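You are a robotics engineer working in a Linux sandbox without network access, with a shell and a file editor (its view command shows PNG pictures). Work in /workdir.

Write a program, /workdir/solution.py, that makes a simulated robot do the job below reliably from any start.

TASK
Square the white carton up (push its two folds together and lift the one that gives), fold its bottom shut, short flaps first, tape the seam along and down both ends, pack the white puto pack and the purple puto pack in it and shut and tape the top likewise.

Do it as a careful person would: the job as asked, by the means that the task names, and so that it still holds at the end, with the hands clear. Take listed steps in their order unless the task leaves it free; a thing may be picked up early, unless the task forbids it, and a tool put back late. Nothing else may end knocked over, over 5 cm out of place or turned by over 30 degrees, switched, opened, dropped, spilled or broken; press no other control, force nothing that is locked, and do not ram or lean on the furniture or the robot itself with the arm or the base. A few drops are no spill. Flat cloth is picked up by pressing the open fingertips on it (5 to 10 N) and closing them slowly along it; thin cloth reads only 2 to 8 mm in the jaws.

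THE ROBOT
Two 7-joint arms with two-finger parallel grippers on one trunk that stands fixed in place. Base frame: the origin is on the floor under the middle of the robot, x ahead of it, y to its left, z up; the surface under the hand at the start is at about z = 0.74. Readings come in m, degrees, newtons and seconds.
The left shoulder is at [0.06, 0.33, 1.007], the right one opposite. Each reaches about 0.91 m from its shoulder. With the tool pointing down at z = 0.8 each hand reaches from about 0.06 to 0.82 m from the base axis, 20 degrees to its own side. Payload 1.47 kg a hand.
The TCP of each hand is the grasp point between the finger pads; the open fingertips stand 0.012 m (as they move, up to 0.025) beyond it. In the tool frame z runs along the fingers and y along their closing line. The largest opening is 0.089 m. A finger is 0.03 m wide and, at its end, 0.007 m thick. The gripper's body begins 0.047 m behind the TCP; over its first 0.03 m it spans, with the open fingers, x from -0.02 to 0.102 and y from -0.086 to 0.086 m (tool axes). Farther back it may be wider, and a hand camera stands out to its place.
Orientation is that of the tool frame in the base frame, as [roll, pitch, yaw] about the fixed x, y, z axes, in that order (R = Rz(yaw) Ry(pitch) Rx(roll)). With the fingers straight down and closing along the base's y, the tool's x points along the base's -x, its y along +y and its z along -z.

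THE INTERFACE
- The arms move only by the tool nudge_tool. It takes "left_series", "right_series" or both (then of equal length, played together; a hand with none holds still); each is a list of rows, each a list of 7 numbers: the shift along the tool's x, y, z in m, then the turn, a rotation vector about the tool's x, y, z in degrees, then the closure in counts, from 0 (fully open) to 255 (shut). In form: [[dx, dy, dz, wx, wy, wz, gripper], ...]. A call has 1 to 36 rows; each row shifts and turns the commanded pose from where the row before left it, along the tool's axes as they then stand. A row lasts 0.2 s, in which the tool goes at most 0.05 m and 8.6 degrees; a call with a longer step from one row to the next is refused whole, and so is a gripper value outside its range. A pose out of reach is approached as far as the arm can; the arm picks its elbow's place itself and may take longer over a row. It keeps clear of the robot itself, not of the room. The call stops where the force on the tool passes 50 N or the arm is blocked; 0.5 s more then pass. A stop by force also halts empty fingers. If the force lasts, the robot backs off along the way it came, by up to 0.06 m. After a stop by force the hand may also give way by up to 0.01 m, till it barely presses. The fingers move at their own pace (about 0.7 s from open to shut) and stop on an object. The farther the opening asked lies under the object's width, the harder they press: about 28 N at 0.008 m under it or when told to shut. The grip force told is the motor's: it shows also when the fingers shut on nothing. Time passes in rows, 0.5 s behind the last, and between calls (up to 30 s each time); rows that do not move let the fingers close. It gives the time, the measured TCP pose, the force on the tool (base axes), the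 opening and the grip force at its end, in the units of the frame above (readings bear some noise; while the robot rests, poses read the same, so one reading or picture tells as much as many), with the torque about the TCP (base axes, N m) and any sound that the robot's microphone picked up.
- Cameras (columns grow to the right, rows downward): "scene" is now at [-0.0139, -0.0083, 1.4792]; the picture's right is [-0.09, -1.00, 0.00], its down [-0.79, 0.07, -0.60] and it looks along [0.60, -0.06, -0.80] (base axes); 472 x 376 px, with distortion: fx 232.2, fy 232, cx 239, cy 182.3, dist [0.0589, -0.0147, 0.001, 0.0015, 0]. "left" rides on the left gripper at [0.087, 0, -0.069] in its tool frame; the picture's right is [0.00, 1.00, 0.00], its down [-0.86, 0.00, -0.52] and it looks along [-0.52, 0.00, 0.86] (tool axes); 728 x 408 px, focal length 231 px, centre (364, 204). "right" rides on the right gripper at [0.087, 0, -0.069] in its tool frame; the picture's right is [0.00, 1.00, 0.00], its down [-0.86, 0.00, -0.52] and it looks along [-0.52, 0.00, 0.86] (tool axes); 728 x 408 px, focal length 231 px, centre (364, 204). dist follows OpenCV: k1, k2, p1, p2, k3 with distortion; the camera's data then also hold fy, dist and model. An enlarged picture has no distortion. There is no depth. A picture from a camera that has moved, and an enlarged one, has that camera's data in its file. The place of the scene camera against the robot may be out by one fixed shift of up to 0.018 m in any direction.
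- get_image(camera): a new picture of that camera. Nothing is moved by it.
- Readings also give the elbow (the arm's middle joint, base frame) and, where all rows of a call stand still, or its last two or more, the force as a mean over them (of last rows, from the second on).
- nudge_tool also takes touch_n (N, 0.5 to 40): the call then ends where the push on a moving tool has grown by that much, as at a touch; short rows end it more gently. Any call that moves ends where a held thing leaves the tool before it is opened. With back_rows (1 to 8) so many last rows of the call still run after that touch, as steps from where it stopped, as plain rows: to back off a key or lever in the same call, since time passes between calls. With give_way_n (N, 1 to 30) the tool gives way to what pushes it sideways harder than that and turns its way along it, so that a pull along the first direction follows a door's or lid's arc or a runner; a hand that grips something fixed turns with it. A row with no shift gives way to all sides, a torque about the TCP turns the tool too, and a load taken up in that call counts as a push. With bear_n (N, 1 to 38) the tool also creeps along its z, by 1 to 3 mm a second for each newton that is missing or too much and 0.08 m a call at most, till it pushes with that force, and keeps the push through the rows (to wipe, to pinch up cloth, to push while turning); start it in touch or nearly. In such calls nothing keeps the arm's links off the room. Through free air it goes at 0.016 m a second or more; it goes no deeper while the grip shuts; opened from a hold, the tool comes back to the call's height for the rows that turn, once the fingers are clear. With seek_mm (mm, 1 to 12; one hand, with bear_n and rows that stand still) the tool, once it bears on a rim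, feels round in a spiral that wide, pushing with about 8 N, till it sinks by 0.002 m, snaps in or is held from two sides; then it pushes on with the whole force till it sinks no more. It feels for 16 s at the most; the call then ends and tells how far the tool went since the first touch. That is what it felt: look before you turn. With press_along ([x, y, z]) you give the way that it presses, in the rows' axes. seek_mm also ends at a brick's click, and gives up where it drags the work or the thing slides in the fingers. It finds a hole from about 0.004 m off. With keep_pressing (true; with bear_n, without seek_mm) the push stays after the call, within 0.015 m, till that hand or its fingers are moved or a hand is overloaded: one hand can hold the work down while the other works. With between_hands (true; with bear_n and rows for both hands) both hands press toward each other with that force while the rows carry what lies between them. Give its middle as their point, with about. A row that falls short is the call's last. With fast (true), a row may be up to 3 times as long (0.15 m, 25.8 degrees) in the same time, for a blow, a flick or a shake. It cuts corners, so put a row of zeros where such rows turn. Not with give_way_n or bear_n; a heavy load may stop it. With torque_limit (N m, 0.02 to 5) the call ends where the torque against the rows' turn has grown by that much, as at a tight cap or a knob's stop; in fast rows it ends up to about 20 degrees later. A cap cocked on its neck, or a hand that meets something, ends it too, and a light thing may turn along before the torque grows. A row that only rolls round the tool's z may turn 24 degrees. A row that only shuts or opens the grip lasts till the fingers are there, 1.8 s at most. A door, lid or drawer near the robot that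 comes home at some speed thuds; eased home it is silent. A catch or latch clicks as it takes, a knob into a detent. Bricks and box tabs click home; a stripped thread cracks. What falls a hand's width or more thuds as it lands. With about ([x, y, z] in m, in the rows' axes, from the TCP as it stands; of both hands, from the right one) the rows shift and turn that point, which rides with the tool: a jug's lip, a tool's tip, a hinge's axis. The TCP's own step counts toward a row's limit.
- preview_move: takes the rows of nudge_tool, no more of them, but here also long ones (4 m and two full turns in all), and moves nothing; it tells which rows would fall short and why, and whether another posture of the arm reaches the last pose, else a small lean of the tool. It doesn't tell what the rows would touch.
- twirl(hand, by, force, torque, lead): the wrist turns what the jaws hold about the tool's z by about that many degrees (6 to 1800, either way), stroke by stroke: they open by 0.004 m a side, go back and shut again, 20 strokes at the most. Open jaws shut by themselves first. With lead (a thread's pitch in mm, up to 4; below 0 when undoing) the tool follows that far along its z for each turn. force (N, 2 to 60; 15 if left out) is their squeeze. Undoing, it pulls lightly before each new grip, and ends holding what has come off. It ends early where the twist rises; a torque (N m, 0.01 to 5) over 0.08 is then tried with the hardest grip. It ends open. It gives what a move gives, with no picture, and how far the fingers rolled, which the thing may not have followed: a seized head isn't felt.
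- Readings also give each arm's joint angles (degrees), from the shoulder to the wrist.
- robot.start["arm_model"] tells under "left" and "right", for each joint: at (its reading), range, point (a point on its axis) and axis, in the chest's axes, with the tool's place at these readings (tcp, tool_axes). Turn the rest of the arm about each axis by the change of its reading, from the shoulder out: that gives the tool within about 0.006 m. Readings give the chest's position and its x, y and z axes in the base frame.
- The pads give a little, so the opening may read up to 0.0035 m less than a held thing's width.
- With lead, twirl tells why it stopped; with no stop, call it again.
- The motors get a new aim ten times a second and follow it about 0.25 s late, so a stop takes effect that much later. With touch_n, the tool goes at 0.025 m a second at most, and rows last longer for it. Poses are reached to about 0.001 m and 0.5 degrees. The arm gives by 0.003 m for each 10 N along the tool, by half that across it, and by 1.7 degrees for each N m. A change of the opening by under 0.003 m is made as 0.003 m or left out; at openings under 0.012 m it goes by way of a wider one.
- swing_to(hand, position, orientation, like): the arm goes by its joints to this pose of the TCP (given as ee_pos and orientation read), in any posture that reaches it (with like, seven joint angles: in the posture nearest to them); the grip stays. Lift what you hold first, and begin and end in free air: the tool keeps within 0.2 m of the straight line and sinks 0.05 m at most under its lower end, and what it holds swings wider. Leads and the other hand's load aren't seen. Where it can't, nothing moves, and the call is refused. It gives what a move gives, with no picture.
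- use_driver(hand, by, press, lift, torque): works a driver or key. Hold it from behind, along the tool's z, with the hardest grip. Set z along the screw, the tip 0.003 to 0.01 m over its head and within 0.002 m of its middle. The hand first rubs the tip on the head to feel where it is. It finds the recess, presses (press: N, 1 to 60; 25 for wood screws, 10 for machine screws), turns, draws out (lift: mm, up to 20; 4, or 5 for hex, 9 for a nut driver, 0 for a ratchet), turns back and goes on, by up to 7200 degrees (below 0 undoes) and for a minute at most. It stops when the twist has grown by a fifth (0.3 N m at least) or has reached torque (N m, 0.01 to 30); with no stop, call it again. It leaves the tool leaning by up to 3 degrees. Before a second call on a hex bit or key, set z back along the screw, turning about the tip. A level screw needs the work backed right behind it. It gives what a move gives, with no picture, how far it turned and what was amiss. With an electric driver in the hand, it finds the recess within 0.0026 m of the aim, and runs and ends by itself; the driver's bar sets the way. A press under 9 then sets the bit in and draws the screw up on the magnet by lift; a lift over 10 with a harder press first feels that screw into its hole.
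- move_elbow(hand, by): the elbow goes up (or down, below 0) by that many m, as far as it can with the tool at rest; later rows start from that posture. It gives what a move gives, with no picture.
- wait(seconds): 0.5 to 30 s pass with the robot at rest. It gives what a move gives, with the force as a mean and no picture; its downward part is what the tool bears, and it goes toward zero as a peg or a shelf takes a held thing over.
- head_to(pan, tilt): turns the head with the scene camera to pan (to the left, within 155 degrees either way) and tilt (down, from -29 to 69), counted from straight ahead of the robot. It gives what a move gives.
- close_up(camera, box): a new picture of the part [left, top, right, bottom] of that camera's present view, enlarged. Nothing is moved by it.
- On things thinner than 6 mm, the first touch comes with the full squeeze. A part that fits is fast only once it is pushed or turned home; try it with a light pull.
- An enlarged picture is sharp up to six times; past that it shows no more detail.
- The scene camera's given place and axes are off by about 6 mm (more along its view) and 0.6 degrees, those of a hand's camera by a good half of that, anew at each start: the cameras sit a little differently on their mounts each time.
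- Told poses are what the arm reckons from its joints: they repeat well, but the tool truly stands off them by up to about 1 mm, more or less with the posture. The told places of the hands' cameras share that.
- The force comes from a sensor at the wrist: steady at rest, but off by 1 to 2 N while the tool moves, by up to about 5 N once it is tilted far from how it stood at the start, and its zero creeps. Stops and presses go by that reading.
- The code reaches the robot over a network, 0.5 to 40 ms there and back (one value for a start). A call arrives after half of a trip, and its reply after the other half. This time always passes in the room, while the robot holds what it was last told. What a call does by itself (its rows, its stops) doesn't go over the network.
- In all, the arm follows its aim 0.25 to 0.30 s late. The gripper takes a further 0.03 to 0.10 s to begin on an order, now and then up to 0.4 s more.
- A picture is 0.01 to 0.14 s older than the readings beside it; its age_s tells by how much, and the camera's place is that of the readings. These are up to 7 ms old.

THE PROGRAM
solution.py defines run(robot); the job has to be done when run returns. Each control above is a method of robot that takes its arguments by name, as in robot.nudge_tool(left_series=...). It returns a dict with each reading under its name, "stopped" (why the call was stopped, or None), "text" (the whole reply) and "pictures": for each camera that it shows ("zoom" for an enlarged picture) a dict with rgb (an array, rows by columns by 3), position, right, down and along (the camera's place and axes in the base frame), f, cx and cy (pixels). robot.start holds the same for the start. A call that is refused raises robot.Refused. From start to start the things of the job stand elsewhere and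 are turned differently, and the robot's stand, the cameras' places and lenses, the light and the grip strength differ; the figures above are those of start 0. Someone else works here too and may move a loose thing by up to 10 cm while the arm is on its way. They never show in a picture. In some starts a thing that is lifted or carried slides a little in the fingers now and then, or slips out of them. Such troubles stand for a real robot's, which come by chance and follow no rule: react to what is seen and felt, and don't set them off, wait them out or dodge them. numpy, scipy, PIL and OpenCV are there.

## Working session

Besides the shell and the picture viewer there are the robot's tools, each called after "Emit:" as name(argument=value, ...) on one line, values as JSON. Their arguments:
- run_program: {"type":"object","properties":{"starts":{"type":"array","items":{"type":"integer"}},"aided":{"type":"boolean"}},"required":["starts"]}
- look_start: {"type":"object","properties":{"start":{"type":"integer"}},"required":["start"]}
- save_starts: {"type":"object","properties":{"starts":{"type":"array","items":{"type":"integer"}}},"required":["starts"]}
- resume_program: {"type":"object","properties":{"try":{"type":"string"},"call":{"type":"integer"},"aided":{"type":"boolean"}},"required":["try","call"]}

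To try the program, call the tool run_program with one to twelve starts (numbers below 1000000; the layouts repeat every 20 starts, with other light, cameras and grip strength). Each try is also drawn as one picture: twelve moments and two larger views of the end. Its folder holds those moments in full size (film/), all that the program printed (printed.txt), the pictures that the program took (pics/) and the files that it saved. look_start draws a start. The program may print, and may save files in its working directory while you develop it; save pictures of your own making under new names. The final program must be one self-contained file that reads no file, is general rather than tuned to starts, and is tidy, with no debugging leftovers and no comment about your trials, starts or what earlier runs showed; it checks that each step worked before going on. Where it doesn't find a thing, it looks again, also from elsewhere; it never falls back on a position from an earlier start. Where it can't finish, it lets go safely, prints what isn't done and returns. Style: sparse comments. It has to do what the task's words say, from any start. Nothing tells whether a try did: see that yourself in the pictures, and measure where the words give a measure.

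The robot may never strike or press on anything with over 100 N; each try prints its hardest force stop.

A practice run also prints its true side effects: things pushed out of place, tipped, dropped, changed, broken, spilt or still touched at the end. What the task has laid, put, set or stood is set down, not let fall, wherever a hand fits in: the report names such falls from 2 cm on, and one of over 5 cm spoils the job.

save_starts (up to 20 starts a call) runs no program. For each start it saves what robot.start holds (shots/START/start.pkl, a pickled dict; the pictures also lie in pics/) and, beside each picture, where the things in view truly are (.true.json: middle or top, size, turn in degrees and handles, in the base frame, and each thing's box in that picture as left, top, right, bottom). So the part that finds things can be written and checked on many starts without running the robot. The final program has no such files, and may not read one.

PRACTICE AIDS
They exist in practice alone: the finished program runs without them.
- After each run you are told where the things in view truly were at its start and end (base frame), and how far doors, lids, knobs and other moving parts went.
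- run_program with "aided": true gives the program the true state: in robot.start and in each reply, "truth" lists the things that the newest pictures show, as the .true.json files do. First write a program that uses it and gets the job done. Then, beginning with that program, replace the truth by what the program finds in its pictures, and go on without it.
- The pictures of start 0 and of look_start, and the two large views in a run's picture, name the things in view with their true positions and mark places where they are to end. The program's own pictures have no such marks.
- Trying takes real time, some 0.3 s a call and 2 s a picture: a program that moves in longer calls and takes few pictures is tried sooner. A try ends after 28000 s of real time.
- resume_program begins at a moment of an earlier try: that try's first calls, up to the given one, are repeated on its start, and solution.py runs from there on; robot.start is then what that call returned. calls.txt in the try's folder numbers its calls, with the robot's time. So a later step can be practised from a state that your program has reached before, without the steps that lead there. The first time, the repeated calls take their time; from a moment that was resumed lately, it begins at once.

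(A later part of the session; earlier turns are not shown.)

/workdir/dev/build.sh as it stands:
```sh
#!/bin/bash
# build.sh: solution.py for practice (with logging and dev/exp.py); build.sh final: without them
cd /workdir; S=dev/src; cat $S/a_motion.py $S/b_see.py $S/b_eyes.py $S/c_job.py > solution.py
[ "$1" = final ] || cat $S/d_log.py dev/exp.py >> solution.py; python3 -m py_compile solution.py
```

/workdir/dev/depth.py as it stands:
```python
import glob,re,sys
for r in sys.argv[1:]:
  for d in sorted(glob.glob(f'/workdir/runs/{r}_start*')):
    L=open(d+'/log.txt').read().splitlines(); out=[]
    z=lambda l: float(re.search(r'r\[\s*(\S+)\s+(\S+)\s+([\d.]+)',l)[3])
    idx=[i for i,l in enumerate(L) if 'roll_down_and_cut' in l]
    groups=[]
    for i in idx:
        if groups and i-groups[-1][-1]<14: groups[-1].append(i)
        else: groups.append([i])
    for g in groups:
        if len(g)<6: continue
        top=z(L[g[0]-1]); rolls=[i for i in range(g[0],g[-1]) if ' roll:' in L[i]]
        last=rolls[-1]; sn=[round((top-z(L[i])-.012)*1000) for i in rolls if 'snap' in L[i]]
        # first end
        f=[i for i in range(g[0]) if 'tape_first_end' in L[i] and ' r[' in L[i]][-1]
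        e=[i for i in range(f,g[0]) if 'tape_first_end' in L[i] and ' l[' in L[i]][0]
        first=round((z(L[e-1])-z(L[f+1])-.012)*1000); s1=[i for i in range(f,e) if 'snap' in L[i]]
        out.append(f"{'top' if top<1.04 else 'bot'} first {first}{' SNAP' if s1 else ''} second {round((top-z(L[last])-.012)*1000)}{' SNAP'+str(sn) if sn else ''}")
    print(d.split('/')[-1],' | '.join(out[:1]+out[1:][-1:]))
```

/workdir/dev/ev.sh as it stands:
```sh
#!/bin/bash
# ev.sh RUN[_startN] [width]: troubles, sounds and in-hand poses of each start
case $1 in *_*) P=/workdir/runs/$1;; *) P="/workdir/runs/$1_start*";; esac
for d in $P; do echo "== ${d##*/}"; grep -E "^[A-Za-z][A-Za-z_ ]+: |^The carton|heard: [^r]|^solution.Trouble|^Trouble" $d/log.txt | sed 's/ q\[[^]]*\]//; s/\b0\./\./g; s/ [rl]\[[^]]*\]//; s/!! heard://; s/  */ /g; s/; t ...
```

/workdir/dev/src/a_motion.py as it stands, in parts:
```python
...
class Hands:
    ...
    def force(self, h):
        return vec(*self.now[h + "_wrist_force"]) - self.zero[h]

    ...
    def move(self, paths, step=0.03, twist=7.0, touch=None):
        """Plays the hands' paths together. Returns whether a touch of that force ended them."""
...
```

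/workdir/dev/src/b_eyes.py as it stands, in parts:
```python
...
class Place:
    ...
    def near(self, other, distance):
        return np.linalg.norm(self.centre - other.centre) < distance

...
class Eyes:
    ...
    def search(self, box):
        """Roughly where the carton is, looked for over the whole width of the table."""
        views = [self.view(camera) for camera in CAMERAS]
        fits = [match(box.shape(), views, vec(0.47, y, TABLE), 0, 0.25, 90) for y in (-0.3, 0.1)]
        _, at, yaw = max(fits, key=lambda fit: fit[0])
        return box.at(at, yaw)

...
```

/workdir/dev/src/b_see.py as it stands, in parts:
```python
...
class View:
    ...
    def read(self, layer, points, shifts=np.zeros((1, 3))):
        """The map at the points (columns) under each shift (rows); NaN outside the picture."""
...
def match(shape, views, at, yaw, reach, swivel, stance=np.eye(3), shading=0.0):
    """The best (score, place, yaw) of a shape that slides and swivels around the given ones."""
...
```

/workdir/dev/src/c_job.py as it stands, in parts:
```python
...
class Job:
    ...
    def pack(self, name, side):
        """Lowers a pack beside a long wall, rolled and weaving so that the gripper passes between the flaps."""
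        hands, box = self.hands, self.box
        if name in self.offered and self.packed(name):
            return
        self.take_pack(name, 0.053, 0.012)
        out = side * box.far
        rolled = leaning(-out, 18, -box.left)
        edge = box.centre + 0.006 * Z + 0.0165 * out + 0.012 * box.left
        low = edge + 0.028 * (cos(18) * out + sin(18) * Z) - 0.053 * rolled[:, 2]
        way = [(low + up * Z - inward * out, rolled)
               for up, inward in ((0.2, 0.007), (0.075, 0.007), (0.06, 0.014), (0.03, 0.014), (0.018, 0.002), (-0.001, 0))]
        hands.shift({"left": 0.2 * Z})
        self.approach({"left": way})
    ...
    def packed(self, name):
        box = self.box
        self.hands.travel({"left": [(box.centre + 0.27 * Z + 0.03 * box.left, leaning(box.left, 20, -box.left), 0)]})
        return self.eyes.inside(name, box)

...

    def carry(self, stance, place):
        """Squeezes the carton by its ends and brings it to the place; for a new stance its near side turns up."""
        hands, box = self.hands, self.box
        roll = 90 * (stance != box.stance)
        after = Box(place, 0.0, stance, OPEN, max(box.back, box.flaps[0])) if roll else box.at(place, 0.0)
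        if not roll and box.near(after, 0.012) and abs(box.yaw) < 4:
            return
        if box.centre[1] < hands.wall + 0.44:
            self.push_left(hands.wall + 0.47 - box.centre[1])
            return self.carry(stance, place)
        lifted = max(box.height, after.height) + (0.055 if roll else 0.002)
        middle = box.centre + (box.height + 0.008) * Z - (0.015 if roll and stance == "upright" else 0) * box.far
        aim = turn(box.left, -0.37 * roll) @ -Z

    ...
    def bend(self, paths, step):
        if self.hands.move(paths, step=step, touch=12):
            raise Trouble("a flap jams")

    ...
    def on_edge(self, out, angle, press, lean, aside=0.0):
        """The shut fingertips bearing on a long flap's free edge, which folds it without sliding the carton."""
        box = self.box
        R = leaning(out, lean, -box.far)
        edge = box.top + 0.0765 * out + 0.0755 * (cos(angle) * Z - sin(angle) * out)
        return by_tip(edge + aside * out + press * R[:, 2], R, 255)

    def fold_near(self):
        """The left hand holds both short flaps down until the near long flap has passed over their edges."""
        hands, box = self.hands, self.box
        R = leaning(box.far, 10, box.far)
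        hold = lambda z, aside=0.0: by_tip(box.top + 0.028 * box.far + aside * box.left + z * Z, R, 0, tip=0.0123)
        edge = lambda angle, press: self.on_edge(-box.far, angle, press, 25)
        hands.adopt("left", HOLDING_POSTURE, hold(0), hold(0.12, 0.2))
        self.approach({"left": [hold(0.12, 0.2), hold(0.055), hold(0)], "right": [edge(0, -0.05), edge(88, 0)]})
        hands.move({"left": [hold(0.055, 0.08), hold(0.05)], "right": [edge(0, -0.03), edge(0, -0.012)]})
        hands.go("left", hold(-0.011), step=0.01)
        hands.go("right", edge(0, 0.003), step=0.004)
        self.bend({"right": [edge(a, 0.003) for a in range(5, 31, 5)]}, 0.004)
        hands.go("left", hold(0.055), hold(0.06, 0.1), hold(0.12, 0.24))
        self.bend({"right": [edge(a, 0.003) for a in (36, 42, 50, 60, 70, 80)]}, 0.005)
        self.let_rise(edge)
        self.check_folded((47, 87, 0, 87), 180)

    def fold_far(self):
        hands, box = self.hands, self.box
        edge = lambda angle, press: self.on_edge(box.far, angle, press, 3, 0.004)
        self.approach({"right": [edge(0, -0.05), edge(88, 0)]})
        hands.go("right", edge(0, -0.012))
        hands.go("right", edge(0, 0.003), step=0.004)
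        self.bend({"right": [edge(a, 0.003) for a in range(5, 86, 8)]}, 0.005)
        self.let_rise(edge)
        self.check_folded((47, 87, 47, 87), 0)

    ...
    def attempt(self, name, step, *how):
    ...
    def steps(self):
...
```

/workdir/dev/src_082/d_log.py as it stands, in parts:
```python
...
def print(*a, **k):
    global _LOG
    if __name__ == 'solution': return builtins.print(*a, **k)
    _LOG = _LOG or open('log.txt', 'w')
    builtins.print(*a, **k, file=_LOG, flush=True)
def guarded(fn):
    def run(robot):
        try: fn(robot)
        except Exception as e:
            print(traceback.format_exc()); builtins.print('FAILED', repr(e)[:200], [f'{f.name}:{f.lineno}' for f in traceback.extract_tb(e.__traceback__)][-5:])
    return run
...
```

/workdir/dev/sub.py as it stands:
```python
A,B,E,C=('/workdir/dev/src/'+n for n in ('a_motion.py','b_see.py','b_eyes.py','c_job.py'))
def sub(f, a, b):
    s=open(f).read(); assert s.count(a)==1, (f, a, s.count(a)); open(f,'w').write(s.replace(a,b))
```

```bash
cd /workdir; dev/ev.sh 085; python3 dev/depth.py 085; python3 dev/proof.py 085; for s in 91 97 92 80 83 69; do grep -h " roll:" runs/085_start$s/log.txt | python3 -c "
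import sys,re
F=[[float(x) for x in re.search(r'F\[(.*?)\]',l)[1].split()] for l in sys.stdin]
print($s,len(F),'most Fy on top',min(f[1] for f in F if f[2]>4), max(f[1] for f in F if f[2]>4))"; done
```

```text
== 085_start69
400 roll_down_and_cut:1394 F[-.2 5.3 .1] snap ;pack the white pack: a finger came down on the white pack;pack the purple pack: (left hand): the held thing left the tool;816 roll_down_and_cut:1394 F[0 6.2 -.1] snap ;The carton is squared, packed, shut and taped.;
== 085_start80
set the purple pack aside: missed the purple pack;430 roll_down_and_cut:1394 F[.5 6.2 .1] snap ;810 roll_down_and_cut:1394 F[.4 6.4 -.4] snap ;The carton is squared, packed, shut and taped.;
== 085_start83
412 roll_down_and_cut:1394 F[.9 5.1 .4] snap ;pack the white pack: a finger came down on the white pack;815 roll_down_and_cut:1394 F[.4 5.7 1.8] snap ;The carton is squared, packed, shut and taped.;
== 085_start91
408 roll_down_and_cut:1394 F[.5 5 -.5] snap ;792 roll_down_and_cut:1394 F[.5 6.2 -.4] snap ;The carton is squared, packed, shut and taped.;
== 085_start92
409 roll_down_and_cut:1394 F[.3 6.7 1 ] snap ;797 roll_down_and_cut:1394 F[.9 5.9 .2] snap ;The carton is squared, packed, shut and taped.;
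== 085_start97
fold the near bottom flap: a flap jams;fold the near bottom flap: out of the left arm's reach;fold the near bottom flap: out of the left arm's reach;fold the near bottom flap: out of the left arm's reach;464 roll_down_and_cut:1394 F[.3 5.2 .1] snap ;836 roll_down_and_cut:1394 F[.1 6 .1] snap ;The carton is squared, packed, shut and taped.;
085_start69 bot first 53 second 34 | top first 45 second 36
085_start80 bot first 49 second 35 | top first 43 second 35
085_start83 bot first 53 second 35 | top first 44 second 34
085_start91 bot first 44 second 36 | top first 44 second 35
085_start92 bot first 47 second 35 | top first 43 second 35
085_start97 bot first 47 second 35 | top first 42 second 36
91 51 most Fy on top -1.2 0.5
97 54 most Fy on top -1.2 0.6
92 50 most Fy on top -2.0 0.2
80 48 most Fy on top -1.3 0.3
83 48 most Fy on top -1.8 0.2
69 47 most Fy on top -1.2 0.7
```

View /workdir/dev/m.png

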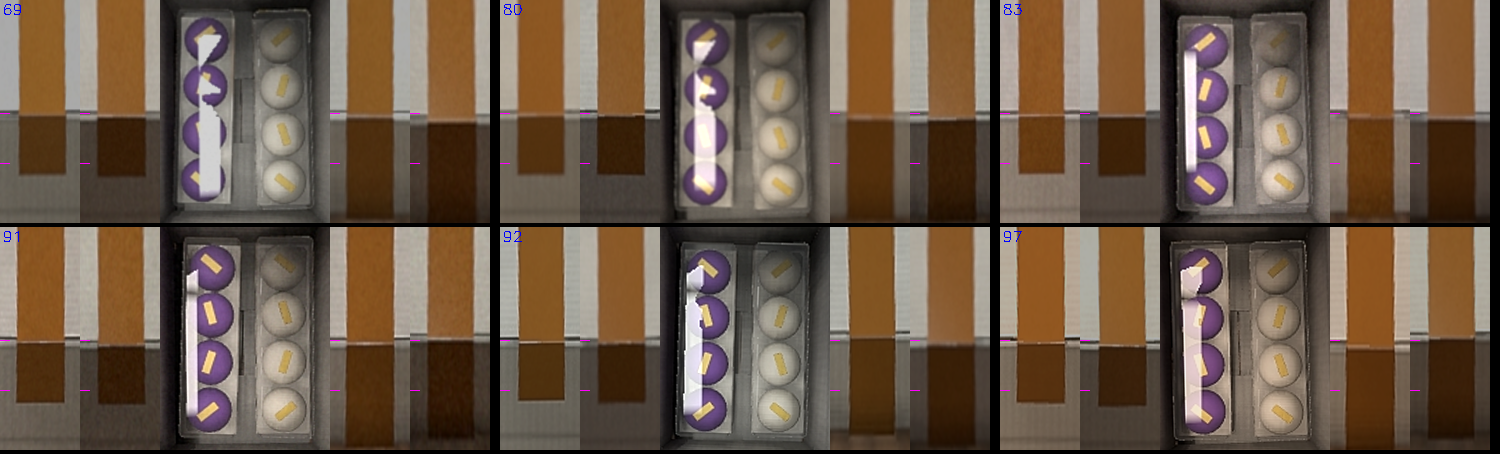

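```bash
cd /workdir; grep -n -B14 -A42 "flap jams" runs/085_start97/log.txt | cut -c1-150 | grep -v "free_hand" | head -64; for d in 084_start91 082_start83; do echo == $d;  grep -B9 "flap jams" runs/$d/log.txt | cut -c1-130; done
```

```text
94-212 fold_short:1100 l[0.48 0.019 1.064] F[0.2 0 0.1] r[0.48 -0.199 1.064] F[0.1 0.2 -0.8]  
95-214 look:794 l[0.48 0.17 1.08] F[0.2 0.4 -0.2] q[-28 -12 37 110 22 78 94] r[0.48 -0.351 1.081] F[-0.2 0.4 -0.7] q[-4 -10 -6 110 13 83 78]  
96-   V42 carton inverted [ 0.479 -0.102] -0.1
97-   V42 flap 70
98-   V42 flap 65
99-217 fold_near:1116 SW l[0.51 0.098 1.048] F[-0.2 -0.1 0 ] q[-2 15 33 86 -3 90 30]  
100-222 approach:806 SW r[0.372 -0.101 1.059] F[0 -0.9 0.7] q[ 47 -33 -1 138 -22 58 -125]  
101-223 approach:806 r[0.372 -0.102 1.059] F[0 -0.8 0.6] q[ 47 -33 -1 138 -22 58 -125]  
102-226 fold_near:1118 l[0.51 -0.101 0.977] F[0 -0.4 -0.1] r[0.388 -0.101 1.024] F[-0.3 -0.1 -0.1]  
103-228 fold_near:1119 l[0.51 -0.102 0.917] F[-0.5 -0.4 2.5]  
104-230 fold_near:1120 r[0.394 -0.1 1.012] F[-0.2 -0.6 1.8]  
105-232 bend:1067 r[0.431 -0.101 1.004] F[-2.1 -0.9 5.7] e[-1 0 4]  
106-236 fold_near:1122 l[0.51 0.139 1.047] F[0.2 0.7 -0.4]  
107-237 bend:1067 r[0.446 -0.1 1.004] F[-1.7 -0.9 6.2] row 6 (right hand): touch 
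108:fold the near bottom flap: a flap jams
113-247 look:794 SW r[0.48 -0.362 1.079] F[0 0.5 -0.3] q[-7 -9 -5 109 14 84 76]  
114-250 look:794 l[0.48 0.159 1.08 ] F[0.3 0.2 -0.2] q[-10 -10 22 110 19 77 99] r[0.48 -0.362 1.079] F[0.4 0.7 -0.3] q[-7 -9 -5 109 14 84 76]  
115-   V48 carton inverted [ 0.51  -0.115] -1.9
116-253 fold_near:1116 SW l[0.546 0.083 1.048] F[-0.4 -0.3 -0.2] q[3 25 31 72 -8 94 30]  
117-fold the near bottom flap: out of the left arm's reach
120-259 look:794 l[0.509 0.146 1.08 ] F[-0.2 -0.2 0.4] q[-5 -3 20 104 16 76 102] r[0.51 -0.376 1.08 ] F[-0.5 -0.2 -0.2] q[-7 -3 -6 102 14 85 75]  
121-   V51 carton inverted [ 0.51  -0.112] -1.2
122-262 fold_near:1116 SW l[0.545 0.088 1.048] F[-0.3 0.1 -0.3] q[2 24 32 74 -7 94 31]  
123-fold the near bottom flap: out of the left arm's reach
126-267 look:794 l[0.511 0.148 1.08 ] F[0.1 0.1 -0.3] q[-6 -3 20 103 16 76 101] r[0.511 -0.372 1.079] F[0 0.2 0.2] q[-7 -3 -6 102 14 84 75]  
127-   V54 carton inverted [ 0.51  -0.111] -1.3
128-270 fold_near:1116 SW l[0.545 0.088 1.048] F[-0.2 -0.2 -0.1] q[2 24 32 74 -7 94 31]  
129-fold the near bottom flap: out of the left arm's reach
132-276 look:794 l[0.51 0.149 1.08 ] F[0.2 -0.2 0 ] q[-6 -3 20 104 16 76 101] r[0.51 -0.372 1.079] F[0.5 0 -0.2] q[-7 -3 -6 103 14 84 75]  
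133-   V57 carton inverted [ 0.51 -0.11] -1.2
134-278 fold_near:1116 SW l[0.544 0.089 1.047] F[-0.4 -0.2 -0.1] q[1 24 32 74 -7 93 30]  
135-280 approach:806 SW l[0.544 0.089 1.048] F[-0.2 0.3 0.3] q[22 22 3 74 3 93 24]  
136-285 approach:806 SW r[0.402 -0.108 1.058] F[-0.9 -1 0.7] q[ 42 -29 -1 136 -21 56 -129]  
137-286 approach:806 r[0.402 -0.108 1.058] F[-0.9 -0.9 0.7] q[ 42 -29 -1 136 -21 56 -129]  
138-289 fold_near:1118 l[0.54 -0.111 0.977] F[-0.4 -0.4 -0.1] r[0.418 -0.108 1.023] F[0.4 0.2 -0.1]  
139-291 fold_near:1119 l[0.54 -0.111 0.917] F[-0.1 -0.5 2.7]  
140-292 fold_near:1120 r[0.425 -0.108 1.01 ] F[0.4 0.4 0.1]  
141-295 bend:1067 r[0.462 -0.11 1.001] F[-1.9 0.8 2.1]  
142-298 fold_near:1122 l[0.545 0.129 1.047] F[-0.3 -0.5 0.2]  
143-302 bend:1067 r[0.499 -0.11 0.951] F[-0.2 -0.1 4.1] e[1 -0 3]  
144-308 let_rise:1139 r[0.47 -0.109 0.996] F[0.3 0.4 -0.1]  
145-309 let_rise:1140 r[0.47 -0.11 1.088] F[0.3 0.2 -0.1]  
146-314 look:794 SW r[0.51 -0.37 1.079] F[0.5 0.6 -0.9] q[ 0 -4 -13 103 14 84 76]  
147-317 look:794 l[0.511 0.149 1.08 ] F[-0.3 -0.8 -0.1] q[17 -3 -2 104 15 76 102] r[0.51 -0.37 1.079] F[0.5 0.4 -1.1] q[ 0 -4 -13 103 14 84 76]  
148-   V63 carton inverted [ 0.515 -0.118] -3.9
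149-   V63 flap 45
150-324 approach:806 SW r[0.6 -0.123 1.064] F[0.2 0.4 0.5] q[ 17 24 5 68 -1 90 -155]  
== 084_start91
218 fold_near:1115 SW l[0.44 0.097 1.048] F[0.7 -0.2 0.1] q[-6 1 35 101 4 87 28]  
223 approach:805 SW r[0.302 -0.103 1.059] F[-0.3 -0.4 0.5] q[ 58 -42 -1 144 -24 67 -116]  
224 approach:805 r[0.302 -0.103 1.059] F[-0.3 0 0.6] q[ 58 -42 -1 144 -24 67 -116]  
227 fold_near:1117 l[0.44 -0.103 0.978] F[0.3 -0.3 0 ] r[0.318 -0.103 1.024] F[0.3 0.5 0.3]  
229 fold_near:1118 l[0.44 -0.103 0.917] F[0.6 0.3 2.2]  
230 fold_near:1119 r[0.324 -0.102 1.012] F[-0.4 0 2.6]  
234 bend:1066 r[0.361 -0.103 1.003] F[-1.6 -1.6 6.2] e[-0 -0 3]  
237 fold_near:1121 l[0.44 0.137 1.047] F[0.2 0 -0.4]  
238 bend:1066 r[0.376 -0.103 1.002] F[-0.4 -0.9 4.2] row 6 (right hand): touch 
fold the near bottom flap: a flap jams
== 082_start83
236 fold_near:1106 SW l[0.437 0.1 1.047] F[0.9 0.1 0 ] q[ 5 -0 24 103 5 86 29]  
241 approach:799 SW r[0.3 -0.101 1.058] F[0.3 -1.5 -1 ] q[ 57 -42 -0 144 -23 66 -116]  
242 approach:799 r[0.301 -0.101 1.058] F[0 -1.5 -1 ] q[ 57 -43 -0 144 -23 66 -117]  
246 fold_near:1108 l[0.439 -0.1 0.978] F[-0.1 0.1 -0.1] r[0.316 -0.101 1.024] F[0.2 -0.2 0.1]  
248 fold_near:1109 l[0.439 -0.1 0.918] F[-0.1 0.3 2.9]  
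249 fold_near:1110 r[0.323 -0.101 1.012] F[0.2 -0.8 3.9] e[-0 1 2]  
252 bend:1057 r[0.36 -0.1 1.004] F[-1.7 -0.3 6.1] e[-0 0 4]  
255 fold_near:1112 l[0.436 0.14 1.046] F[0.2 0.2 -0.2]  
257 bend:1057 r[0.375 -0.099 1.004] F[-1.6 -1.3 4.9] row 6 (right hand): touch 
fold the near bottom flap: a flap jams
```

```bash
cd /workdir; for d in 085_start69 085_start80 085_start83; do echo == $d; grep -B8 -A6 "came down\|missed the" runs/$d/log.txt | grep -v free_hand | cut -c1-130; done
```

```text
== 085_start69
488 find_pack:763 l[0.45 0.341 1.058] F[0.2 0 0.6] q[28 -45 -25 147 -28 46 19]  
   V84 thing white pack right [0.492 0.342] 0 s=0.94
490 take_pack:845 l[0.48 0.343 0.911] F[0 0.3 0.1] q[40 -7 -41 133 -6 53 3]  
   V85 thing white pack right [0.492 0.342] 0 s=0.94
492 take_pack:845 l[0.48 0.342 0.84 ] F[-0.1 -0.3 0.1] q[39 3 -41 138 2 40 -3]  
   V86 thing white pack right [0.492 0.342] 0 s=0.96
493 take_pack:856 l[0.48 0.342 0.815] F[0.1 0.1 -0.2]  
495 take_pack:857 l[0.48 0.342 0.797] F[-0.6 0.5 1.1] row 6 (left hand): touch 
pack the white pack: a finger came down on the white pack
502 look:794 l[0.481 0.171 1.081] F[-0.2 0.2 -0.4] q[39 -10 -23 110 11 76 104] r[0.48 -0.349 1.08 ] F[0 -0.3 1 ] q[-28 -10 16 110 
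   V89 carton upright [ 0.481 -0.091] -0.2
506 find_pack:763 SW l[0.452 0.342 1.06 ] F[0.5 -0.6 0 ] q[-2 -40 0 148 2 41 -3]  
   V90 thing white pack right [0.484 0.27 ] 2 s=0.80
== 085_start80
   V13 thing purple pack right [0.618 0.176] -10 s=1.49
57 take_pack:845 l[0.619 0.176 0.911] F[0.5 0.2 0.4] q[17 24 -2 95 1 62 4]  
   V14 thing purple pack right [0.616 0.174] -10 s=1.55
59 take_pack:845 l[0.615 0.174 0.84 ] F[0 -0.2 0.3] q[17 28 -1 100 1 52 5]  
   V15 thing purple pack right [0.616 0.174] -10 s=1.53
60 take_pack:856 l[0.615 0.174 0.815] F[-0.3 0 -0.4]  
63 take_pack:857 l[0.615 0.174 0.771] F[-0.3 0.2 -0.3]  
65 take_pack:859 l[0.615 0.174 0.77 ] F[-0.2 0.2 -0.5]  
set the purple pack aside: missed the purple pack
72 look:794 l[0.47 0.1 1.081] F[-0.2 0.3 -0.4] q[24 -7 -1 108 14 74 110] r[0.471 -0.42 1.081] F[0.2 0.8 -0.1] q[-32 -8 11 106 15 8
   V18 carton flat [ 0.469 -0.225] -15.5
76 find_pack:763 l[0.576 0.173 1.061] F[-0.1 0.1 -0.1] q[23 -8 -4 122 -17 38 30]  
   V19 thing purple pack right [0.586 0.27 ] -9 s=1.48
== 085_start83
503 find_pack:763 l[0.36 0.339 1.061] F[-0.2 -0.5 0.3] q[12 -64 -10 158 -14 56 10]  
   V86 thing white pack right [0.402 0.344] 0 s=0.99
505 take_pack:845 l[0.39 0.344 0.911] F[0.6 0.3 0 ] q[16 -24 -18 149 -8 55 5]  
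   V87 thing white pack right [0.4   0.344] 0 s=0.97
506 take_pack:845 l[0.387 0.344 0.841] F[-0.1 -0.2 -0.3] q[16 -16 -19 155 -8 40 3]  
   V88 thing white pack right [0.39 0.34] 0 s=0.95
508 take_pack:856 l[0.387 0.344 0.816] F[-0.2 0.1 0.1]  
510 take_pack:857 l[0.387 0.344 0.797] F[-0.7 0.6 1.7] row 6 (left hand): touch 
pack the white pack: a finger came down on the white pack
516 look:794 l[0.411 0.17 1.08 ] F[-0.2 0.6 0.4] q[ 8 -22 7 122 18 77 101]  
   V91 carton upright [ 0.41 -0.09] -0.1
521 find_pack:763 l[0.36 0.344 1.06 ] F[-0.6 -1.1 0.1] q[17 -66 -15 158 -20 58 14]  
   V92 thing white pack right [0.346 0.324] -3 s=0.94
```

```bash
cd /workdir; cat > dev/near.py <<'E'
import glob,re,sys
for r in sys.argv[1:]:
  for d in sorted(glob.glob(f'/workdir/runs/{r}_start*')):
    L=open(d+'/log.txt').read().splitlines(); o=d.split('/')[-1][:3]+' '+d.split('start')[-1]
    F=lambda l: re.search(r'F\[(.*?)\]',l)[1].split()
    C=lambda l: [float(x) for x in re.search(r'\[\s*(\S+)\s+(\S+)\s*\] (\S+)',l).groups()]
    for i,l in enumerate(L):
        if ' bend:' in l and 'fold_near' in L[i-1] and 'fold_near' in L[i+1] and ' r[' in L[i-1]:
            a=[x for x in L[:i] if ' carton ' in x and 'V' in x][-1]; b=[x for x in L[i:] if ' carton ' in x and 'V' in x][0]
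            if 'inverted' not in a and len(sys.argv)>2 and 'JAM' not in o and 0: continue
            o+=f" | {a.split()[2][:3]} L{F(L[i-2])[2]} e{F(L[i-1])[2]} b{F(l)[0]},{F(l)[2]} z{re.search(r'r.(.*?)]',l)[1].split()[2]} d{(C(b)[0]-C(a)[0])*1000:.0f}{' JAM' if 'touch' in L[i+2] else ''}"
    print(o)
E
python3 dev/near.py 081 082 084 085
```

```text
081 76 | inv L2.6 e4.3 b-2.1,5.4 z1.004 d0 | upr L2.9 e5.2 b-1.2,6.5 z0.93 d-1
081 77 | inv L2.9 e2.8 b-1.4,5.5 z1.004 d3 | upr L2.2 e2.9 b-1,6.1 z0.93 d2
081 78 | inv L3 e2.6 b-2,5.3 z1.005 d1 | upr L2.2 e4.1 b-1.9,5.3 z0.93 d1
081 79 | inv L2.2 e4 b-1.7,5.5 z1.005 d0 | upr L2.7 e4 b-1.1,6 z0.93 d0
081 80 | inv L2.2 e2.4 b-2.1,5.1 z1.004 d4 | upr L3 e5.5 b-0.9,6.2 z0.93 d-1
081 81 | inv L3 e3.3 b-1.8,5.7 z1.004 d2 | upr L2.6 e5 b-0.6,6.2 z0.93 d1
081 82 | inv L2.6 e3.5 b-1.2,5.8 z1.004 d2 | upr L2.3 e4.7 b-1.7,6.2 z0.93 d0
081 83 | inv L2.8 e4.1 b-1.1,5.1 z1.004 d3 | upr L2.7 e5 b-1.5,5.8 z0.93 d1
081 84 | inv L2.9 e3.1 b-1.4,6.5 z1.005 d1 | upr L1.9 e4.8 b-1.1,6.2 z0.93 d-1
081 85 | inv L2.2 e2.9 b-1.9,5.6 z1.004 d3 | upr L2.6 e3.6 b-2.1,4.9 z0.929 d1
081 86 | inv L3.4 e4.4 b-1.2,6.3 z1.005 d1 | upr L2.9 e5.7 b-1.3,5.7 z0.93 d0
081 87 | inv L2.7 e2.9 b-1.5,5.7 z1.005 d1 | upr L2 e3.5 b-1.7,4.8 z0.93 d-1
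082 79 | inv L3 e3.5 b-1.6,5.9 z1.005 d0 | upr L2.8 e6.3 b-0.6,6.9 z0.93 d-1
082 82 | inv L2.6 e5.1 b-1.4,6.2 z1.005 d1 | upr L2.6 e3 b-1.3,5.6 z0.929 d1
082 83 | inv L2.9 e3.9 b-1.7,6.1 z1.004 d28 JAM | inv L2.8 e-0.2 b-2.5,1.5 z1.002 d5 | upr L2.6 e6.8 b-1.2,6.2 z0.93 d1
082 84 | inv L2.3 e2.8 b-1.4,6 z1.004 d1 | upr L2.3 e5.3 b-0.8,6.4 z0.93 d-1
082 88 | inv L3.1 e3.9 b-1.4,5.6 z1.004 d0 | upr L2.9 e5.4 b-1.4,5.8 z0.93 d-2
082 89 | inv L2.9 e4.4 b-1.4,6.6 z1.005 d1 | upr L2.9 e4.6 b-1.2,6.4 z0.93 d1
084 90 | inv L2.4 e2.5 b-1.3,5.9 z1.004 d3 | upr L3.3 e3.7 b-1.6,6.2 z0.93 d1
084 91 | inv L2.2 e2.6 b-1.6,6.2 z1.003 d31 JAM | inv L2.9 e-0.2 b-2.9,2.2 z1.002 d3 | upr L2.8 e3.3 b-1.9,4.2 z0.929 d1
084 97 | inv L3.1 e5.4 b-1.1,6 z1.004 d2 | upr L2.5 e3.8 b-1.5,5.2 z0.93 d0
085 69 | inv L1.9 e5.1 b-0.8,7.1 z1.005 d1 | upr L3 e3.9 b-1.2,5.8 z0.93 d1
085 80 | inv L2.9 e2.6 b-2,5.2 z1.004 d2 | upr L2.7 e3.8 b-1.3,5.7 z0.93 d-1
085 83 | inv L2.5 e3.6 b-1.6,6.5 z1.004 d4 | upr L2.7 e4.3 b-0.8,6.2 z0.93 d2
085 91 | inv L2.8 e3.1 b-1.9,6.1 z1.004 d2 | upr L3.4 e2.4 b-1.2,6.2 z0.929 d1
085 92 | inv L2.4 e4.3 b-1.1,6.4 z1.004 d4 | upr L2.8 e7.9 b-0.6,6.9 z0.931 d1
085 97 | inv L2.5 e1.8 b-2.1,5.7 z1.004 d31 JAM | inv L2.7 e0.1 b-1.9,2.1 z1.001 d5 | upr L2.1 e5 b-2.1,5.6 z0.93 d1
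```

```bash
cd /workdir/dev; cp -r src src_085; python3 - <<'E'
from sub import *
sub(C,"    def carry(self, stance, place):","    def carry(self, stance, place, slack=0.012):")
sub(C,"        if not roll and box.near(after, 0.012) and abs(box.yaw) < 4:","        if not roll and box.near(after, slack) and abs(box.yaw) < 300 * slack:")
sub(C,"""    def fold_near(self):
        \"\"\"The left hand holds both short flaps down until the near long flap has passed over their edges.\"\"\"
""","""    def fold_near(self):
        \"\"\"The left hand holds both short flaps down until the near long flap has passed over their edges.\"\"\"
        self.carry(self.box.stance, self.bench, 0.02)
""")
sub(C,"""    def fold_far(self):
""","""    def fold_far(self):
        self.carry(self.box.stance, self.bench, 0.025)
""")
sub(C,"""        hands, box = self.hands, self.box
        if name in self.offered and self.packed(name):
            return
""","""        self.carry("upright", self.bench, 0.025)
        hands, box = self.hands, self.box
        if name in self.offered and self.packed(name):
            return
""")
sub(C,"for a in range(5, 31, 5)]}, 0.004)","for a in range(5, 46, 5)]}, 0.004)")
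sub(C,"for a in (36, 42, 50, 60, 70, 80)]}, 0.005)","for a in (52, 60, 70, 80)]}, 0.005)")
sub(C,"abs(box.yaw) < 300 * slack:","abs(box.yaw) < 4:")
E
cd ..; dev/build.sh; timeout 550 python3 dev/fake.py 3 17 9 2>&1 | tail -5; python3 - <<'E'
import glob,re
for r in ('081','082','084','085'):
  o=[]
  for d in sorted(glob.glob(f'/workdir/runs/{r}_start*')):
    L=open(d+'/log.txt').read().splitlines()
    C=[(i,[float(x) for x in re.search(r'\[\s*(\S+)\s+(\S+)\s*\] (\S+)',l).groups()]) for i,l in enumerate(L) if re.match(r'\s+V\d+ carton \w',l)]
    b=[c for i,c in C if 'inverted' in L[i]][0]
    for k,(i,c) in enumerate(C):
        if ' flap ' in L[i+1]: o.append(f"{(c[0]-b[0])*1e3:.0f},{(c[1]+.09)*1e3:.0f},{c[2]:.0f}")
  print(r,' '.join(x for x in o if max(abs(float(v)) for v in x.split(',')[:2])>12 or abs(float(x.split(',')[2]))>2), len(o))
E
sed -n 1,60p dev/fake.py | grep -n -i "arms\|0.0[0-9]" | head
```

```text
3 696s 30 swings  [('arms', 0.007, 'fing', 'fing', 'fold_near:1124'), ('arms', 0.005, 'hand', 'fing', 'bend:1068')]
17 682s 25 swings  [('arms', 0.007, 'fing', 'fing', 'fold_near:1124'), ('arms', 0.005, 'hand', 'fing', 'bend:1068')]
9 685s 26 swings  [('arms', 0.007, 'fing', 'fing', 'fold_near:1124'), ('arms', 0.005, 'hand', 'fing', 'bend:1068')]
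081 1,14,1 3,16,1 1,13,1 1,13,-0 72
082 31,-21,-2 32,-20,-2 36
084 -2,-13,-0 32,-26,-2 33,-25,-3 7,-16,1 9,-16,1 10,-19,0 18
085 -2,24,-0 2,23,0 3,21,0 36,-28,-4 37,-32,-5 36
22:        s.note('arms',min((ik3.segd(*a[i][:2],*b[k][:2])-a[i][2]-b[k][2],i,k) for i in a for k in b))
26:            p,R=s.arm[h].chain(s.q[h])[:2]; gap=0.0887*(1-s.g[h]/255)
```

```bash
cd /workdir/dev; python3 - <<'E'
from sub import *
sub(C,"for a in range(5, 46, 5)]}, 0.004)","for a in range(5, 41, 5)]}, 0.004)")
sub(C,"for a in (52, 60, 70, 80)]}, 0.005)","for a in (45, 50, 60, 70, 80)]}, 0.005)")
E
cat > exp_near.py <<'E'


def run(robot):
    job = Job(robot); bend = job.bend; n = [0]
    def stepwise(paths, step):
        n[0] += 1
        if n[0] != 2: return bend(paths, step)
        o = []
        for a in range(LEAVE + 3, 62, 3):
            job.hands.move({'right': [job.on_edge(-job.box.far, a, 0.003, 25)]}, step=step, touch=12)
            o.append(f"{a}:{job.hands.force('right')[0]:.1f},{job.hands.force('right')[2]:.1f}")
        builtins.print(*o); bend({'right': paths['right'][-2:]}, step)
    job.bend = stepwise
    for name, step, *how in job.steps():
        if 'aside' in name and 'white' not in name and 0: continue
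        job.attempt(name, step, *how)
        if 'near' in name: return
LEAVE = 40
run = guarded(run)
E
cp exp_near.py exp.py; cd ..; dev/build.sh
```

```text
(no output)
```

Emit:
run_program(starts=[97,91,83,96])

```text
start 97: the program ran to its end; ended at 255 s after 148 calls; force stops 0; side effects: none; picture: runs/086_start97/film.png
truly, at the start (base frame, m): white puto pack middle [0.492, 0.011, 0.762], turned -5.0 degrees; white carton inside top [0.487, -0.169, 0.818], turned -102.0 degrees; purple puto pack middle [0.455, 0.165, 0.762], turned -60.0 degrees; white carton back bottom flap middle [0.414, -0.307, 0.75], turned to 0.0 degrees (shut 90.0, open 0.0); white carton back wall middle [0.501, -0.325, 0.75], turned to 178.0 degrees (shut 90.0, open 0.0); white carton front bottom flap middle [0.445, -0.16, 0.741], turned to 0.0 degrees (shut 90.0, open 0.0); white carton left bottom flap middle [0.455, -0.126, 0.748], turned to 0.0 degrees (shut 90.0, open 0.0); white carton left wall middle [0.538, -0.143, 0.748], turned to 2.0 degrees (shut 90.0, open 0.0); white carton back top flap middle [0.587, -0.342, 0.75], turned to 0.0 degrees (shut 90.0, open 0.0); white carton front top flap middle [0.617, -0.196, 0.741], turned to 0.0 degrees (shut 90.0, open 0.0); white carton left top flap middle [0.621, -0.16, 0.748], turned to 0.0 degrees (shut 90.0, open 0.0); red tape gun middle [0.487, -0.536, 0.769], turned 18.0 degrees
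truly, at the end (base frame, m): white carton middle [0.405, -0.098, 0.865], turned -90.0 degrees; white puto pack middle [0.487, 0.34, 0.762], turned 0.0 degrees; white carton inside top [0.481, -0.098, 0.91], turned -90.0 degrees; purple puto pack middle [0.486, 0.48, 0.762], turned 0.0 degrees; white carton left bottom flap middle [0.481, -0.025, 0.914], turned to 87.2 degrees (shut 90.0, open 0.0); white carton right bottom flap middle [0.482, -0.172, 0.915], turned to 86.2 degrees (shut 90.0, open 0.0); white carton left wall middle [0.481, 0.013, 0.865], turned to 89.3 degrees (shut 90.0, open 0.0); white carton right wall middle [0.482, -0.21, 0.865], turned to 89.3 degrees (shut 90.0, open 0.0); white carton front bottom flap middle [0.432, -0.098, 0.942], turned to 46.5 degrees (shut 90.0, open 0.0); white carton back bottom flap middle [0.558, -0.099, 0.953], turned to 0.0 degrees (shut 90.0, open 0.0); white carton left top flap middle [0.481, 0.013, 0.781], turned to 0.0 degrees (shut 90.0, open 0.0); white carton right top flap middle [0.482, -0.21, 0.781], turned to -0.0 degrees (shut 90.0, open 0.0); red tape gun middle [0.49, -0.501, 0.769], turned 6.0 degrees; white carton back wall middle [0.558, -0.099, 0.865], turned to 90.7 degrees (shut 90.0, open 0.0); white carton front top flap middle [0.405, -0.098, 0.778], turned to 0.3 degrees (shut 90.0, open 0.0); white carton back top flap middle [0.558, -0.099, 0.778], turned to 0.9 degrees (shut 90.0, open 0.0)
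truly, parts that move: white carton back bottom flap turns from 90 (shut) to 0 (open) degrees: 0 at the start, 0 to 0 on the way, 0 at the end; white carton back wall turns from 90 (shut) to 0 (open) degrees: 178 at the start, 45.2 to 178 on the way, 90.7 at the end; white carton front bottom flap turns from 90 (shut) to 0 (open) degrees: 0 at the start, 0 to 84.5 on the way, 46.5 at the end; white carton left bottom flap turns from 90 (shut) to 0 (open) degrees: 0 at the start, 0 to 123.2 on the way, 87.2 at the end; white carton left wall turns from 90 (shut) to 0 (open) degrees: 2 at the start, 2 to 134.8 on the way, 89.3 at the end; white carton back top flap turns from 90 (shut) to 0 (open) degrees: 0 at the start, 0 to 2.2 on the way, 0.9 at the end; white carton front top flap turns from 90 (shut) to 0 (open) degrees: 0 at the start, -1.1 to 0.9 on the way, 0.3 at the end; white carton left top flap turns from 90 (shut) to 0 (open) degrees: 0 at the start, 0 to 0 on the way, 0 at the end
43:-0.6,5.0 46:-0.5,4.7 49:-0.8,4.6 52:-0.8,4.5 55:-0.9,3.4 58:-0.1,3.4 61:-0.8,3.4

start 91: the program ran to its end; ended at 283 s after 163 calls; force stops 0; side effects: none; picture: runs/086_start91/film.png
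truly, at the start (base frame, m): white carton middle [0.395, -0.126, 0.741], turned -111.0 degrees; white puto pack middle [0.432, 0.076, 0.762], turned 158.0 degrees; white carton inside top [0.353, -0.11, 0.818], turned -111.0 degrees; purple puto pack middle [0.459, 0.221, 0.762], turned 163.0 degrees; white carton left top flap middle [0.486, -0.124, 0.748], turned to 0.0 degrees (shut 90.0, open 0.0); white carton front top flap middle [0.477, -0.158, 0.741], turned to 0.0 degrees (shut 90.0, open 0.0); white carton left wall middle [0.407, -0.094, 0.748], turned to 2.0 degrees (shut 90.0, open 0.0); white carton back top flap middle [0.423, -0.298, 0.75], turned to 0.0 degrees (shut 90.0, open 0.0); white carton back wall middle [0.341, -0.266, 0.75], turned to 178.0 degrees (shut 90.0, open 0.0); white carton left bottom flap middle [0.329, -0.063, 0.748], turned to 0.0 degrees (shut 90.0, open 0.0); white carton front bottom flap middle [0.313, -0.095, 0.741], turned to 0.0 degrees (shut 90.0, open 0.0); white carton back bottom flap middle [0.259, -0.234, 0.75], turned to 0.0 degrees (shut 90.0, open 0.0); carton leaflet middle [0.712, -0.129, 0.873], turned -74.0 degrees; steamer cloth middle [0.722, 0.315, 0.767], its own corners [[0.644, 0.368, 0.743], [0.611, 0.264, 0.742], [0.756, 0.244, 0.74], [0.75, 0.453, 0.787]], 25% lying open; red tape gun middle [0.492, -0.549, 0.769], turned 20.0 degrees
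truly, at the end (base frame, m): white carton middle [0.336, -0.096, 0.865], turned -90.0 degrees; white puto pack middle [0.398, 0.34, 0.762], turned 179.0 degrees; white carton inside top [0.413, -0.096, 0.91], turned -90.0 degrees; purple puto pack middle [0.396, 0.48, 0.762], turned -179.0 degrees; white carton right bottom flap middle [0.413, -0.17, 0.915], turned to 86.2 degrees (shut 90.0, open 0.0); white carton left bottom flap middle [0.413, -0.023, 0.914], turned to 87.1 degrees (shut 90.0, open 0.0); white carton right wall middle [0.413, -0.208, 0.865], turned to 89.4 degrees (shut 90.0, open 0.0); white carton left wall middle [0.413, 0.015, 0.865], turned to 89.4 degrees (shut 90.0, open 0.0); white carton front bottom flap middle [0.364, -0.096, 0.942], turned to 45.9 degrees (shut 90.0, open 0.0); white carton back bottom flap middle [0.49, -0.097, 0.953], turned to 0.0 degrees (shut 90.0, open 0.0); white carton right top flap middle [0.413, -0.208, 0.781], turned to 0.0 degrees (shut 90.0, open 0.0); white carton left top flap middle [0.413, 0.015, 0.781], turned to -0.0 degrees (shut 90.0, open 0.0); white carton back wall middle [0.49, -0.097, 0.865], turned to 90.6 degrees (shut 90.0, open 0.0); red tape gun middle [0.482, -0.501, 0.769], turned 6.0 degrees; white carton front top flap middle [0.337, -0.096, 0.778], turned to 0.3 degrees (shut 90.0, open 0.0); white carton back top flap middle [0.489, -0.097, 0.778], turned to 0.9 degrees (shut 90.0, open 0.0)
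truly, parts that move: white carton left top flap turns from 90 (shut) to 0 (open) degrees: 0 at the start, 0 to 0 on the way, -0 at the end; white carton front top flap turns from 90 (shut) to 0 (open) degrees: 0 at the start, -1.3 to 1.1 on the way, 0.3 at the end; white carton left wall turns from 90 (shut) to 0 (open) degrees: 2 at the start, 2 to 135 on the way, 89.4 at the end; white carton back top flap turns from 90 (shut) to 0 (open) degrees: 0 at the start, -0.2 to 2.6 on the way, 0.9 at the end; white carton back wall turns from 90 (shut) to 0 (open) degrees: 178 at the start, 45 to 178 on the way, 90.6 at the end; white carton left bottom flap turns from 90 (shut) to 0 (open) degrees: 0 at the start, 0 to 118.4 on the way, 87.1 at the end; white carton front bottom flap turns from 90 (shut) to 0 (open) degrees: 0 at the start, 0 to 83.9 on the way, 45.9 at the end; white carton back bottom flap turns from 90 (shut) to 0 (open) degrees: 0 at the start, 0 to 0 on the way, 0 at the end
43:-1.2,4.9 46:-0.2,6.0 49:-0.2,5.6 52:0.1,5.0 55:0.3,5.0 58:0.3,4.7 61:-0.2,4.0

start 83: the program ran to its end; ended at 267 s after 151 calls; force stops 0; side effects: none; picture: runs/086_start83/film.png
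truly, at the start (base frame, m): white carton middle [0.366, -0.015, 0.741], turned -90.0 degrees; white puto pack middle [0.424, 0.156, 0.762], turned 0.0 degrees; white carton inside top [0.321, -0.015, 0.818], turned -90.0 degrees; purple puto pack middle [0.381, 0.318, 0.762], turned 57.0 degrees; white carton back top flap middle [0.454, -0.165, 0.75], turned to 0.0 degrees (shut 90.0, open 0.0); white carton front top flap middle [0.454, -0.015, 0.741], turned to 0.0 degrees (shut 90.0, open 0.0); carton leaflet middle [0.735, -0.09, 0.873], turned -90.0 degrees; white carton left top flap middle [0.451, 0.02, 0.748], turned to 0.0 degrees (shut 90.0, open 0.0); white carton back wall middle [0.366, -0.165, 0.75], turned to 178.0 degrees (shut 90.0, open 0.0); white carton left wall middle [0.366, 0.02, 0.748], turned to 2.0 degrees (shut 90.0, open 0.0); white carton back bottom flap middle [0.278, -0.165, 0.75], turned to 0.0 degrees (shut 90.0, open 0.0); white carton front bottom flap middle [0.278, -0.015, 0.741], turned to 0.0 degrees (shut 90.0, open 0.0); white carton left bottom flap middle [0.281, 0.02, 0.748], turned to 0.0 degrees (shut 90.0, open 0.0); steamer cloth middle [0.722, 0.415, 0.767], its own corners [[0.644, 0.468, 0.743], [0.611, 0.364, 0.742], [0.756, 0.344, 0.74], [0.75, 0.553, 0.787]], 25% lying open; red tape gun middle [0.39, -0.416, 0.769], turned 10.0 degrees
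truly, at the end (base frame, m): white carton middle [0.336, -0.098, 0.865], turned -90.0 degrees; white puto pack middle [0.398, 0.338, 0.762], turned 0.0 degrees; white carton inside top [0.413, -0.098, 0.91], turned -90.0 degrees; purple puto pack middle [0.399, 0.479, 0.762], turned 0.0 degrees; white carton right bottom flap middle [0.414, -0.174, 0.915], turned to 85.4 degrees (shut 90.0, open 0.0); white carton right wall middle [0.413, -0.212, 0.865], turned to 88.5 degrees (shut 90.0, open 0.0); white carton left bottom flap middle [0.412, -0.027, 0.913], turned to 88.1 degrees (shut 90.0, open 0.0); white carton left wall middle [0.413, 0.011, 0.865], turned to 88.5 degrees (shut 90.0, open 0.0); white carton back bottom flap middle [0.489, -0.102, 0.953], turned to 0.0 degrees (shut 90.0, open 0.0); white carton front bottom flap middle [0.364, -0.098, 0.942], turned to 46.5 degrees (shut 90.0, open 0.0); white carton right top flap middle [0.412, -0.212, 0.781], turned to 0.0 degrees (shut 90.0, open 0.0); white carton back wall middle [0.489, -0.102, 0.865], turned to 91.5 degrees (shut 90.0, open 0.0); white carton left top flap middle [0.413, 0.011, 0.781], turned to -0.0 degrees (shut 90.0, open 0.0); red tape gun middle [0.493, -0.444, 0.769], turned 6.0 degrees; white carton back top flap middle [0.489, -0.102, 0.778], turned to 0.9 degrees (shut 90.0, open 0.0); white carton front top flap middle [0.336, -0.098, 0.778], turned to 0.4 degrees (shut 90.0, open 0.0)
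truly, parts that move: white carton back top flap turns from 90 (shut) to 0 (open) degrees: 0 at the start, 0 to 1.4 on the way, 0.9 at the end; white carton front top flap turns from 90 (shut) to 0 (open) degrees: 0 at the start, -0.1 to 1.3 on the way, 0.4 at the end; white carton left top flap turns from 90 (shut) to 0 (open) degrees: 0 at the start, 0 to 0 on the way, -0 at the end; white carton back wall turns from 90 (shut) to 0 (open) degrees: 178 at the start, 45.2 to 178 on the way, 91.5 at the end; white carton left wall turns from 90 (shut) to 0 (open) degrees: 2 at the start, 2 to 134.8 on the way, 88.5 at the end; white carton back bottom flap turns from 90 (shut) to 0 (open) degrees: 0 at the start, 0 to 0 on the way, 0 at the end; white carton front bottom flap turns from 90 (shut) to 0 (open) degrees: 0 at the start, 0 to 84.7 on the way, 46.5 at the end; white carton left bottom flap turns from 90 (shut) to 0 (open) degrees: 0 at the start, 0 to 117 on the way, 88.1 at the end
43:-0.7,5.3 46:0.1,5.2 49:-0.3,4.3 52:-0.2,4.2 55:-0.2,4.1 58:-1.4,3.6 61:-0.2,3.5

start 96: the program ran to its end; ended at 252 s after 145 calls; force stops 0; side effects: none; picture: runs/086_start96/film.png
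truly, at the start (base frame, m): white carton middle [0.516, -0.065, 0.741], turned -90.0 degrees; white puto pack middle [0.546, 0.12, 0.762], turned -2.0 degrees; white carton inside top [0.471, -0.065, 0.818], turned -90.0 degrees; purple puto pack middle [0.489, 0.246, 0.762], turned -7.0 degrees; white carton front bottom flap middle [0.428, -0.065, 0.741], turned to 0.0 degrees (shut 90.0, open 0.0); white carton left bottom flap middle [0.431, -0.03, 0.748], turned to 0.0 degrees (shut 90.0, open 0.0); white carton back bottom flap middle [0.428, -0.215, 0.75], turned to 0.0 degrees (shut 90.0, open 0.0); white carton left wall middle [0.516, -0.03, 0.748], turned to 2.0 degrees (shut 90.0, open 0.0); white carton back wall middle [0.516, -0.215, 0.75], turned to 178.0 degrees (shut 90.0, open 0.0); white carton front top flap middle [0.604, -0.065, 0.741], turned to 0.0 degrees (shut 90.0, open 0.0); white carton left top flap middle [0.601, -0.03, 0.748], turned to 0.0 degrees (shut 90.0, open 0.0); white carton back top flap middle [0.604, -0.215, 0.75], turned to 0.0 degrees (shut 90.0, open 0.0); red tape gun middle [0.54, -0.466, 0.769], turned 10.0 degrees
truly, at the end (base frame, m): white carton middle [0.406, -0.093, 0.865], turned -90.0 degrees; white puto pack middle [0.552, 0.34, 0.762], turned 0.0 degrees; white carton inside top [0.483, -0.092, 0.91], turned -90.0 degrees; purple puto pack middle [0.481, 0.48, 0.762], turned -1.0 degrees; white carton right bottom flap middle [0.485, -0.169, 0.916], turned to 84.4 degrees (shut 90.0, open 0.0); white carton left bottom flap middle [0.481, -0.022, 0.913], turned to 88.8 degrees (shut 90.0, open 0.0); white carton right wall middle [0.483, -0.207, 0.865], turned to 87.4 degrees (shut 90.0, open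 0.0); white carton left wall middle [0.482, 0.016, 0.865], turned to 87.4 degrees (shut 90.0, open 0.0); white carton back bottom flap middle [0.56, -0.098, 0.953], turned to -0.6 degrees (shut 90.0, open 0.0); white carton front bottom flap middle [0.434, -0.093, 0.942], turned to 46.3 degrees (shut 90.0, open 0.0); white carton right top flap middle [0.483, -0.207, 0.781], turned to -0.0 degrees (shut 90.0, open 0.0); white carton left top flap middle [0.482, 0.016, 0.781], turned to -0.0 degrees (shut 90.0, open 0.0); white carton back wall middle [0.559, -0.098, 0.865], turned to 92.6 degrees (shut 90.0, open 0.0); red tape gun middle [0.542, -0.499, 0.769], turned 6.0 degrees; white carton back top flap middle [0.559, -0.098, 0.778], turned to 0.7 degrees (shut 90.0, open 0.0); white carton front top flap middle [0.407, -0.093, 0.778], turned to 0.9 degrees (shut 90.0, open 0.0)
truly, parts that move: white carton front bottom flap turns from 90 (shut) to 0 (open) degrees: 0 at the start, 0 to 84.4 on the way, 46.3 at the end; white carton left bottom flap turns from 90 (shut) to 0 (open) degrees: 0 at the start, 0 to 115.4 on the way, 88.8 at the end; white carton back bottom flap turns from 90 (shut) to 0 (open) degrees: 0 at the start, -0.6 to 0 on the way, -0.6 at the end; white carton left wall turns from 90 (shut) to 0 (open) degrees: 2 at the start, 2 to 134.9 on the way, 87.4 at the end; white carton back wall turns from 90 (shut) to 0 (open) degrees: 178 at the start, 45.1 to 178 on the way, 92.6 at the end; white carton front top flap turns from 90 (shut) to 0 (open) degrees: 0 at the start, -1.4 to 1.3 on the way, 0.9 at the end; white carton left top flap turns from 90 (shut) to 0 (open) degrees: 0 at the start, 0 to 0 on the way, -0 at the end; white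 carton back top flap turns from 90 (shut) to 0 (open) degrees: 0 at the start, -0.6 to 2.8 on the way, 0.7 at the end
43:-0.8,6.9 46:-0.7,7.1 49:-1.0,6.2 52:-0.2,5.9 55:-0.2,4.9 58:0.1,4.7 61:-0.1,4.3
```

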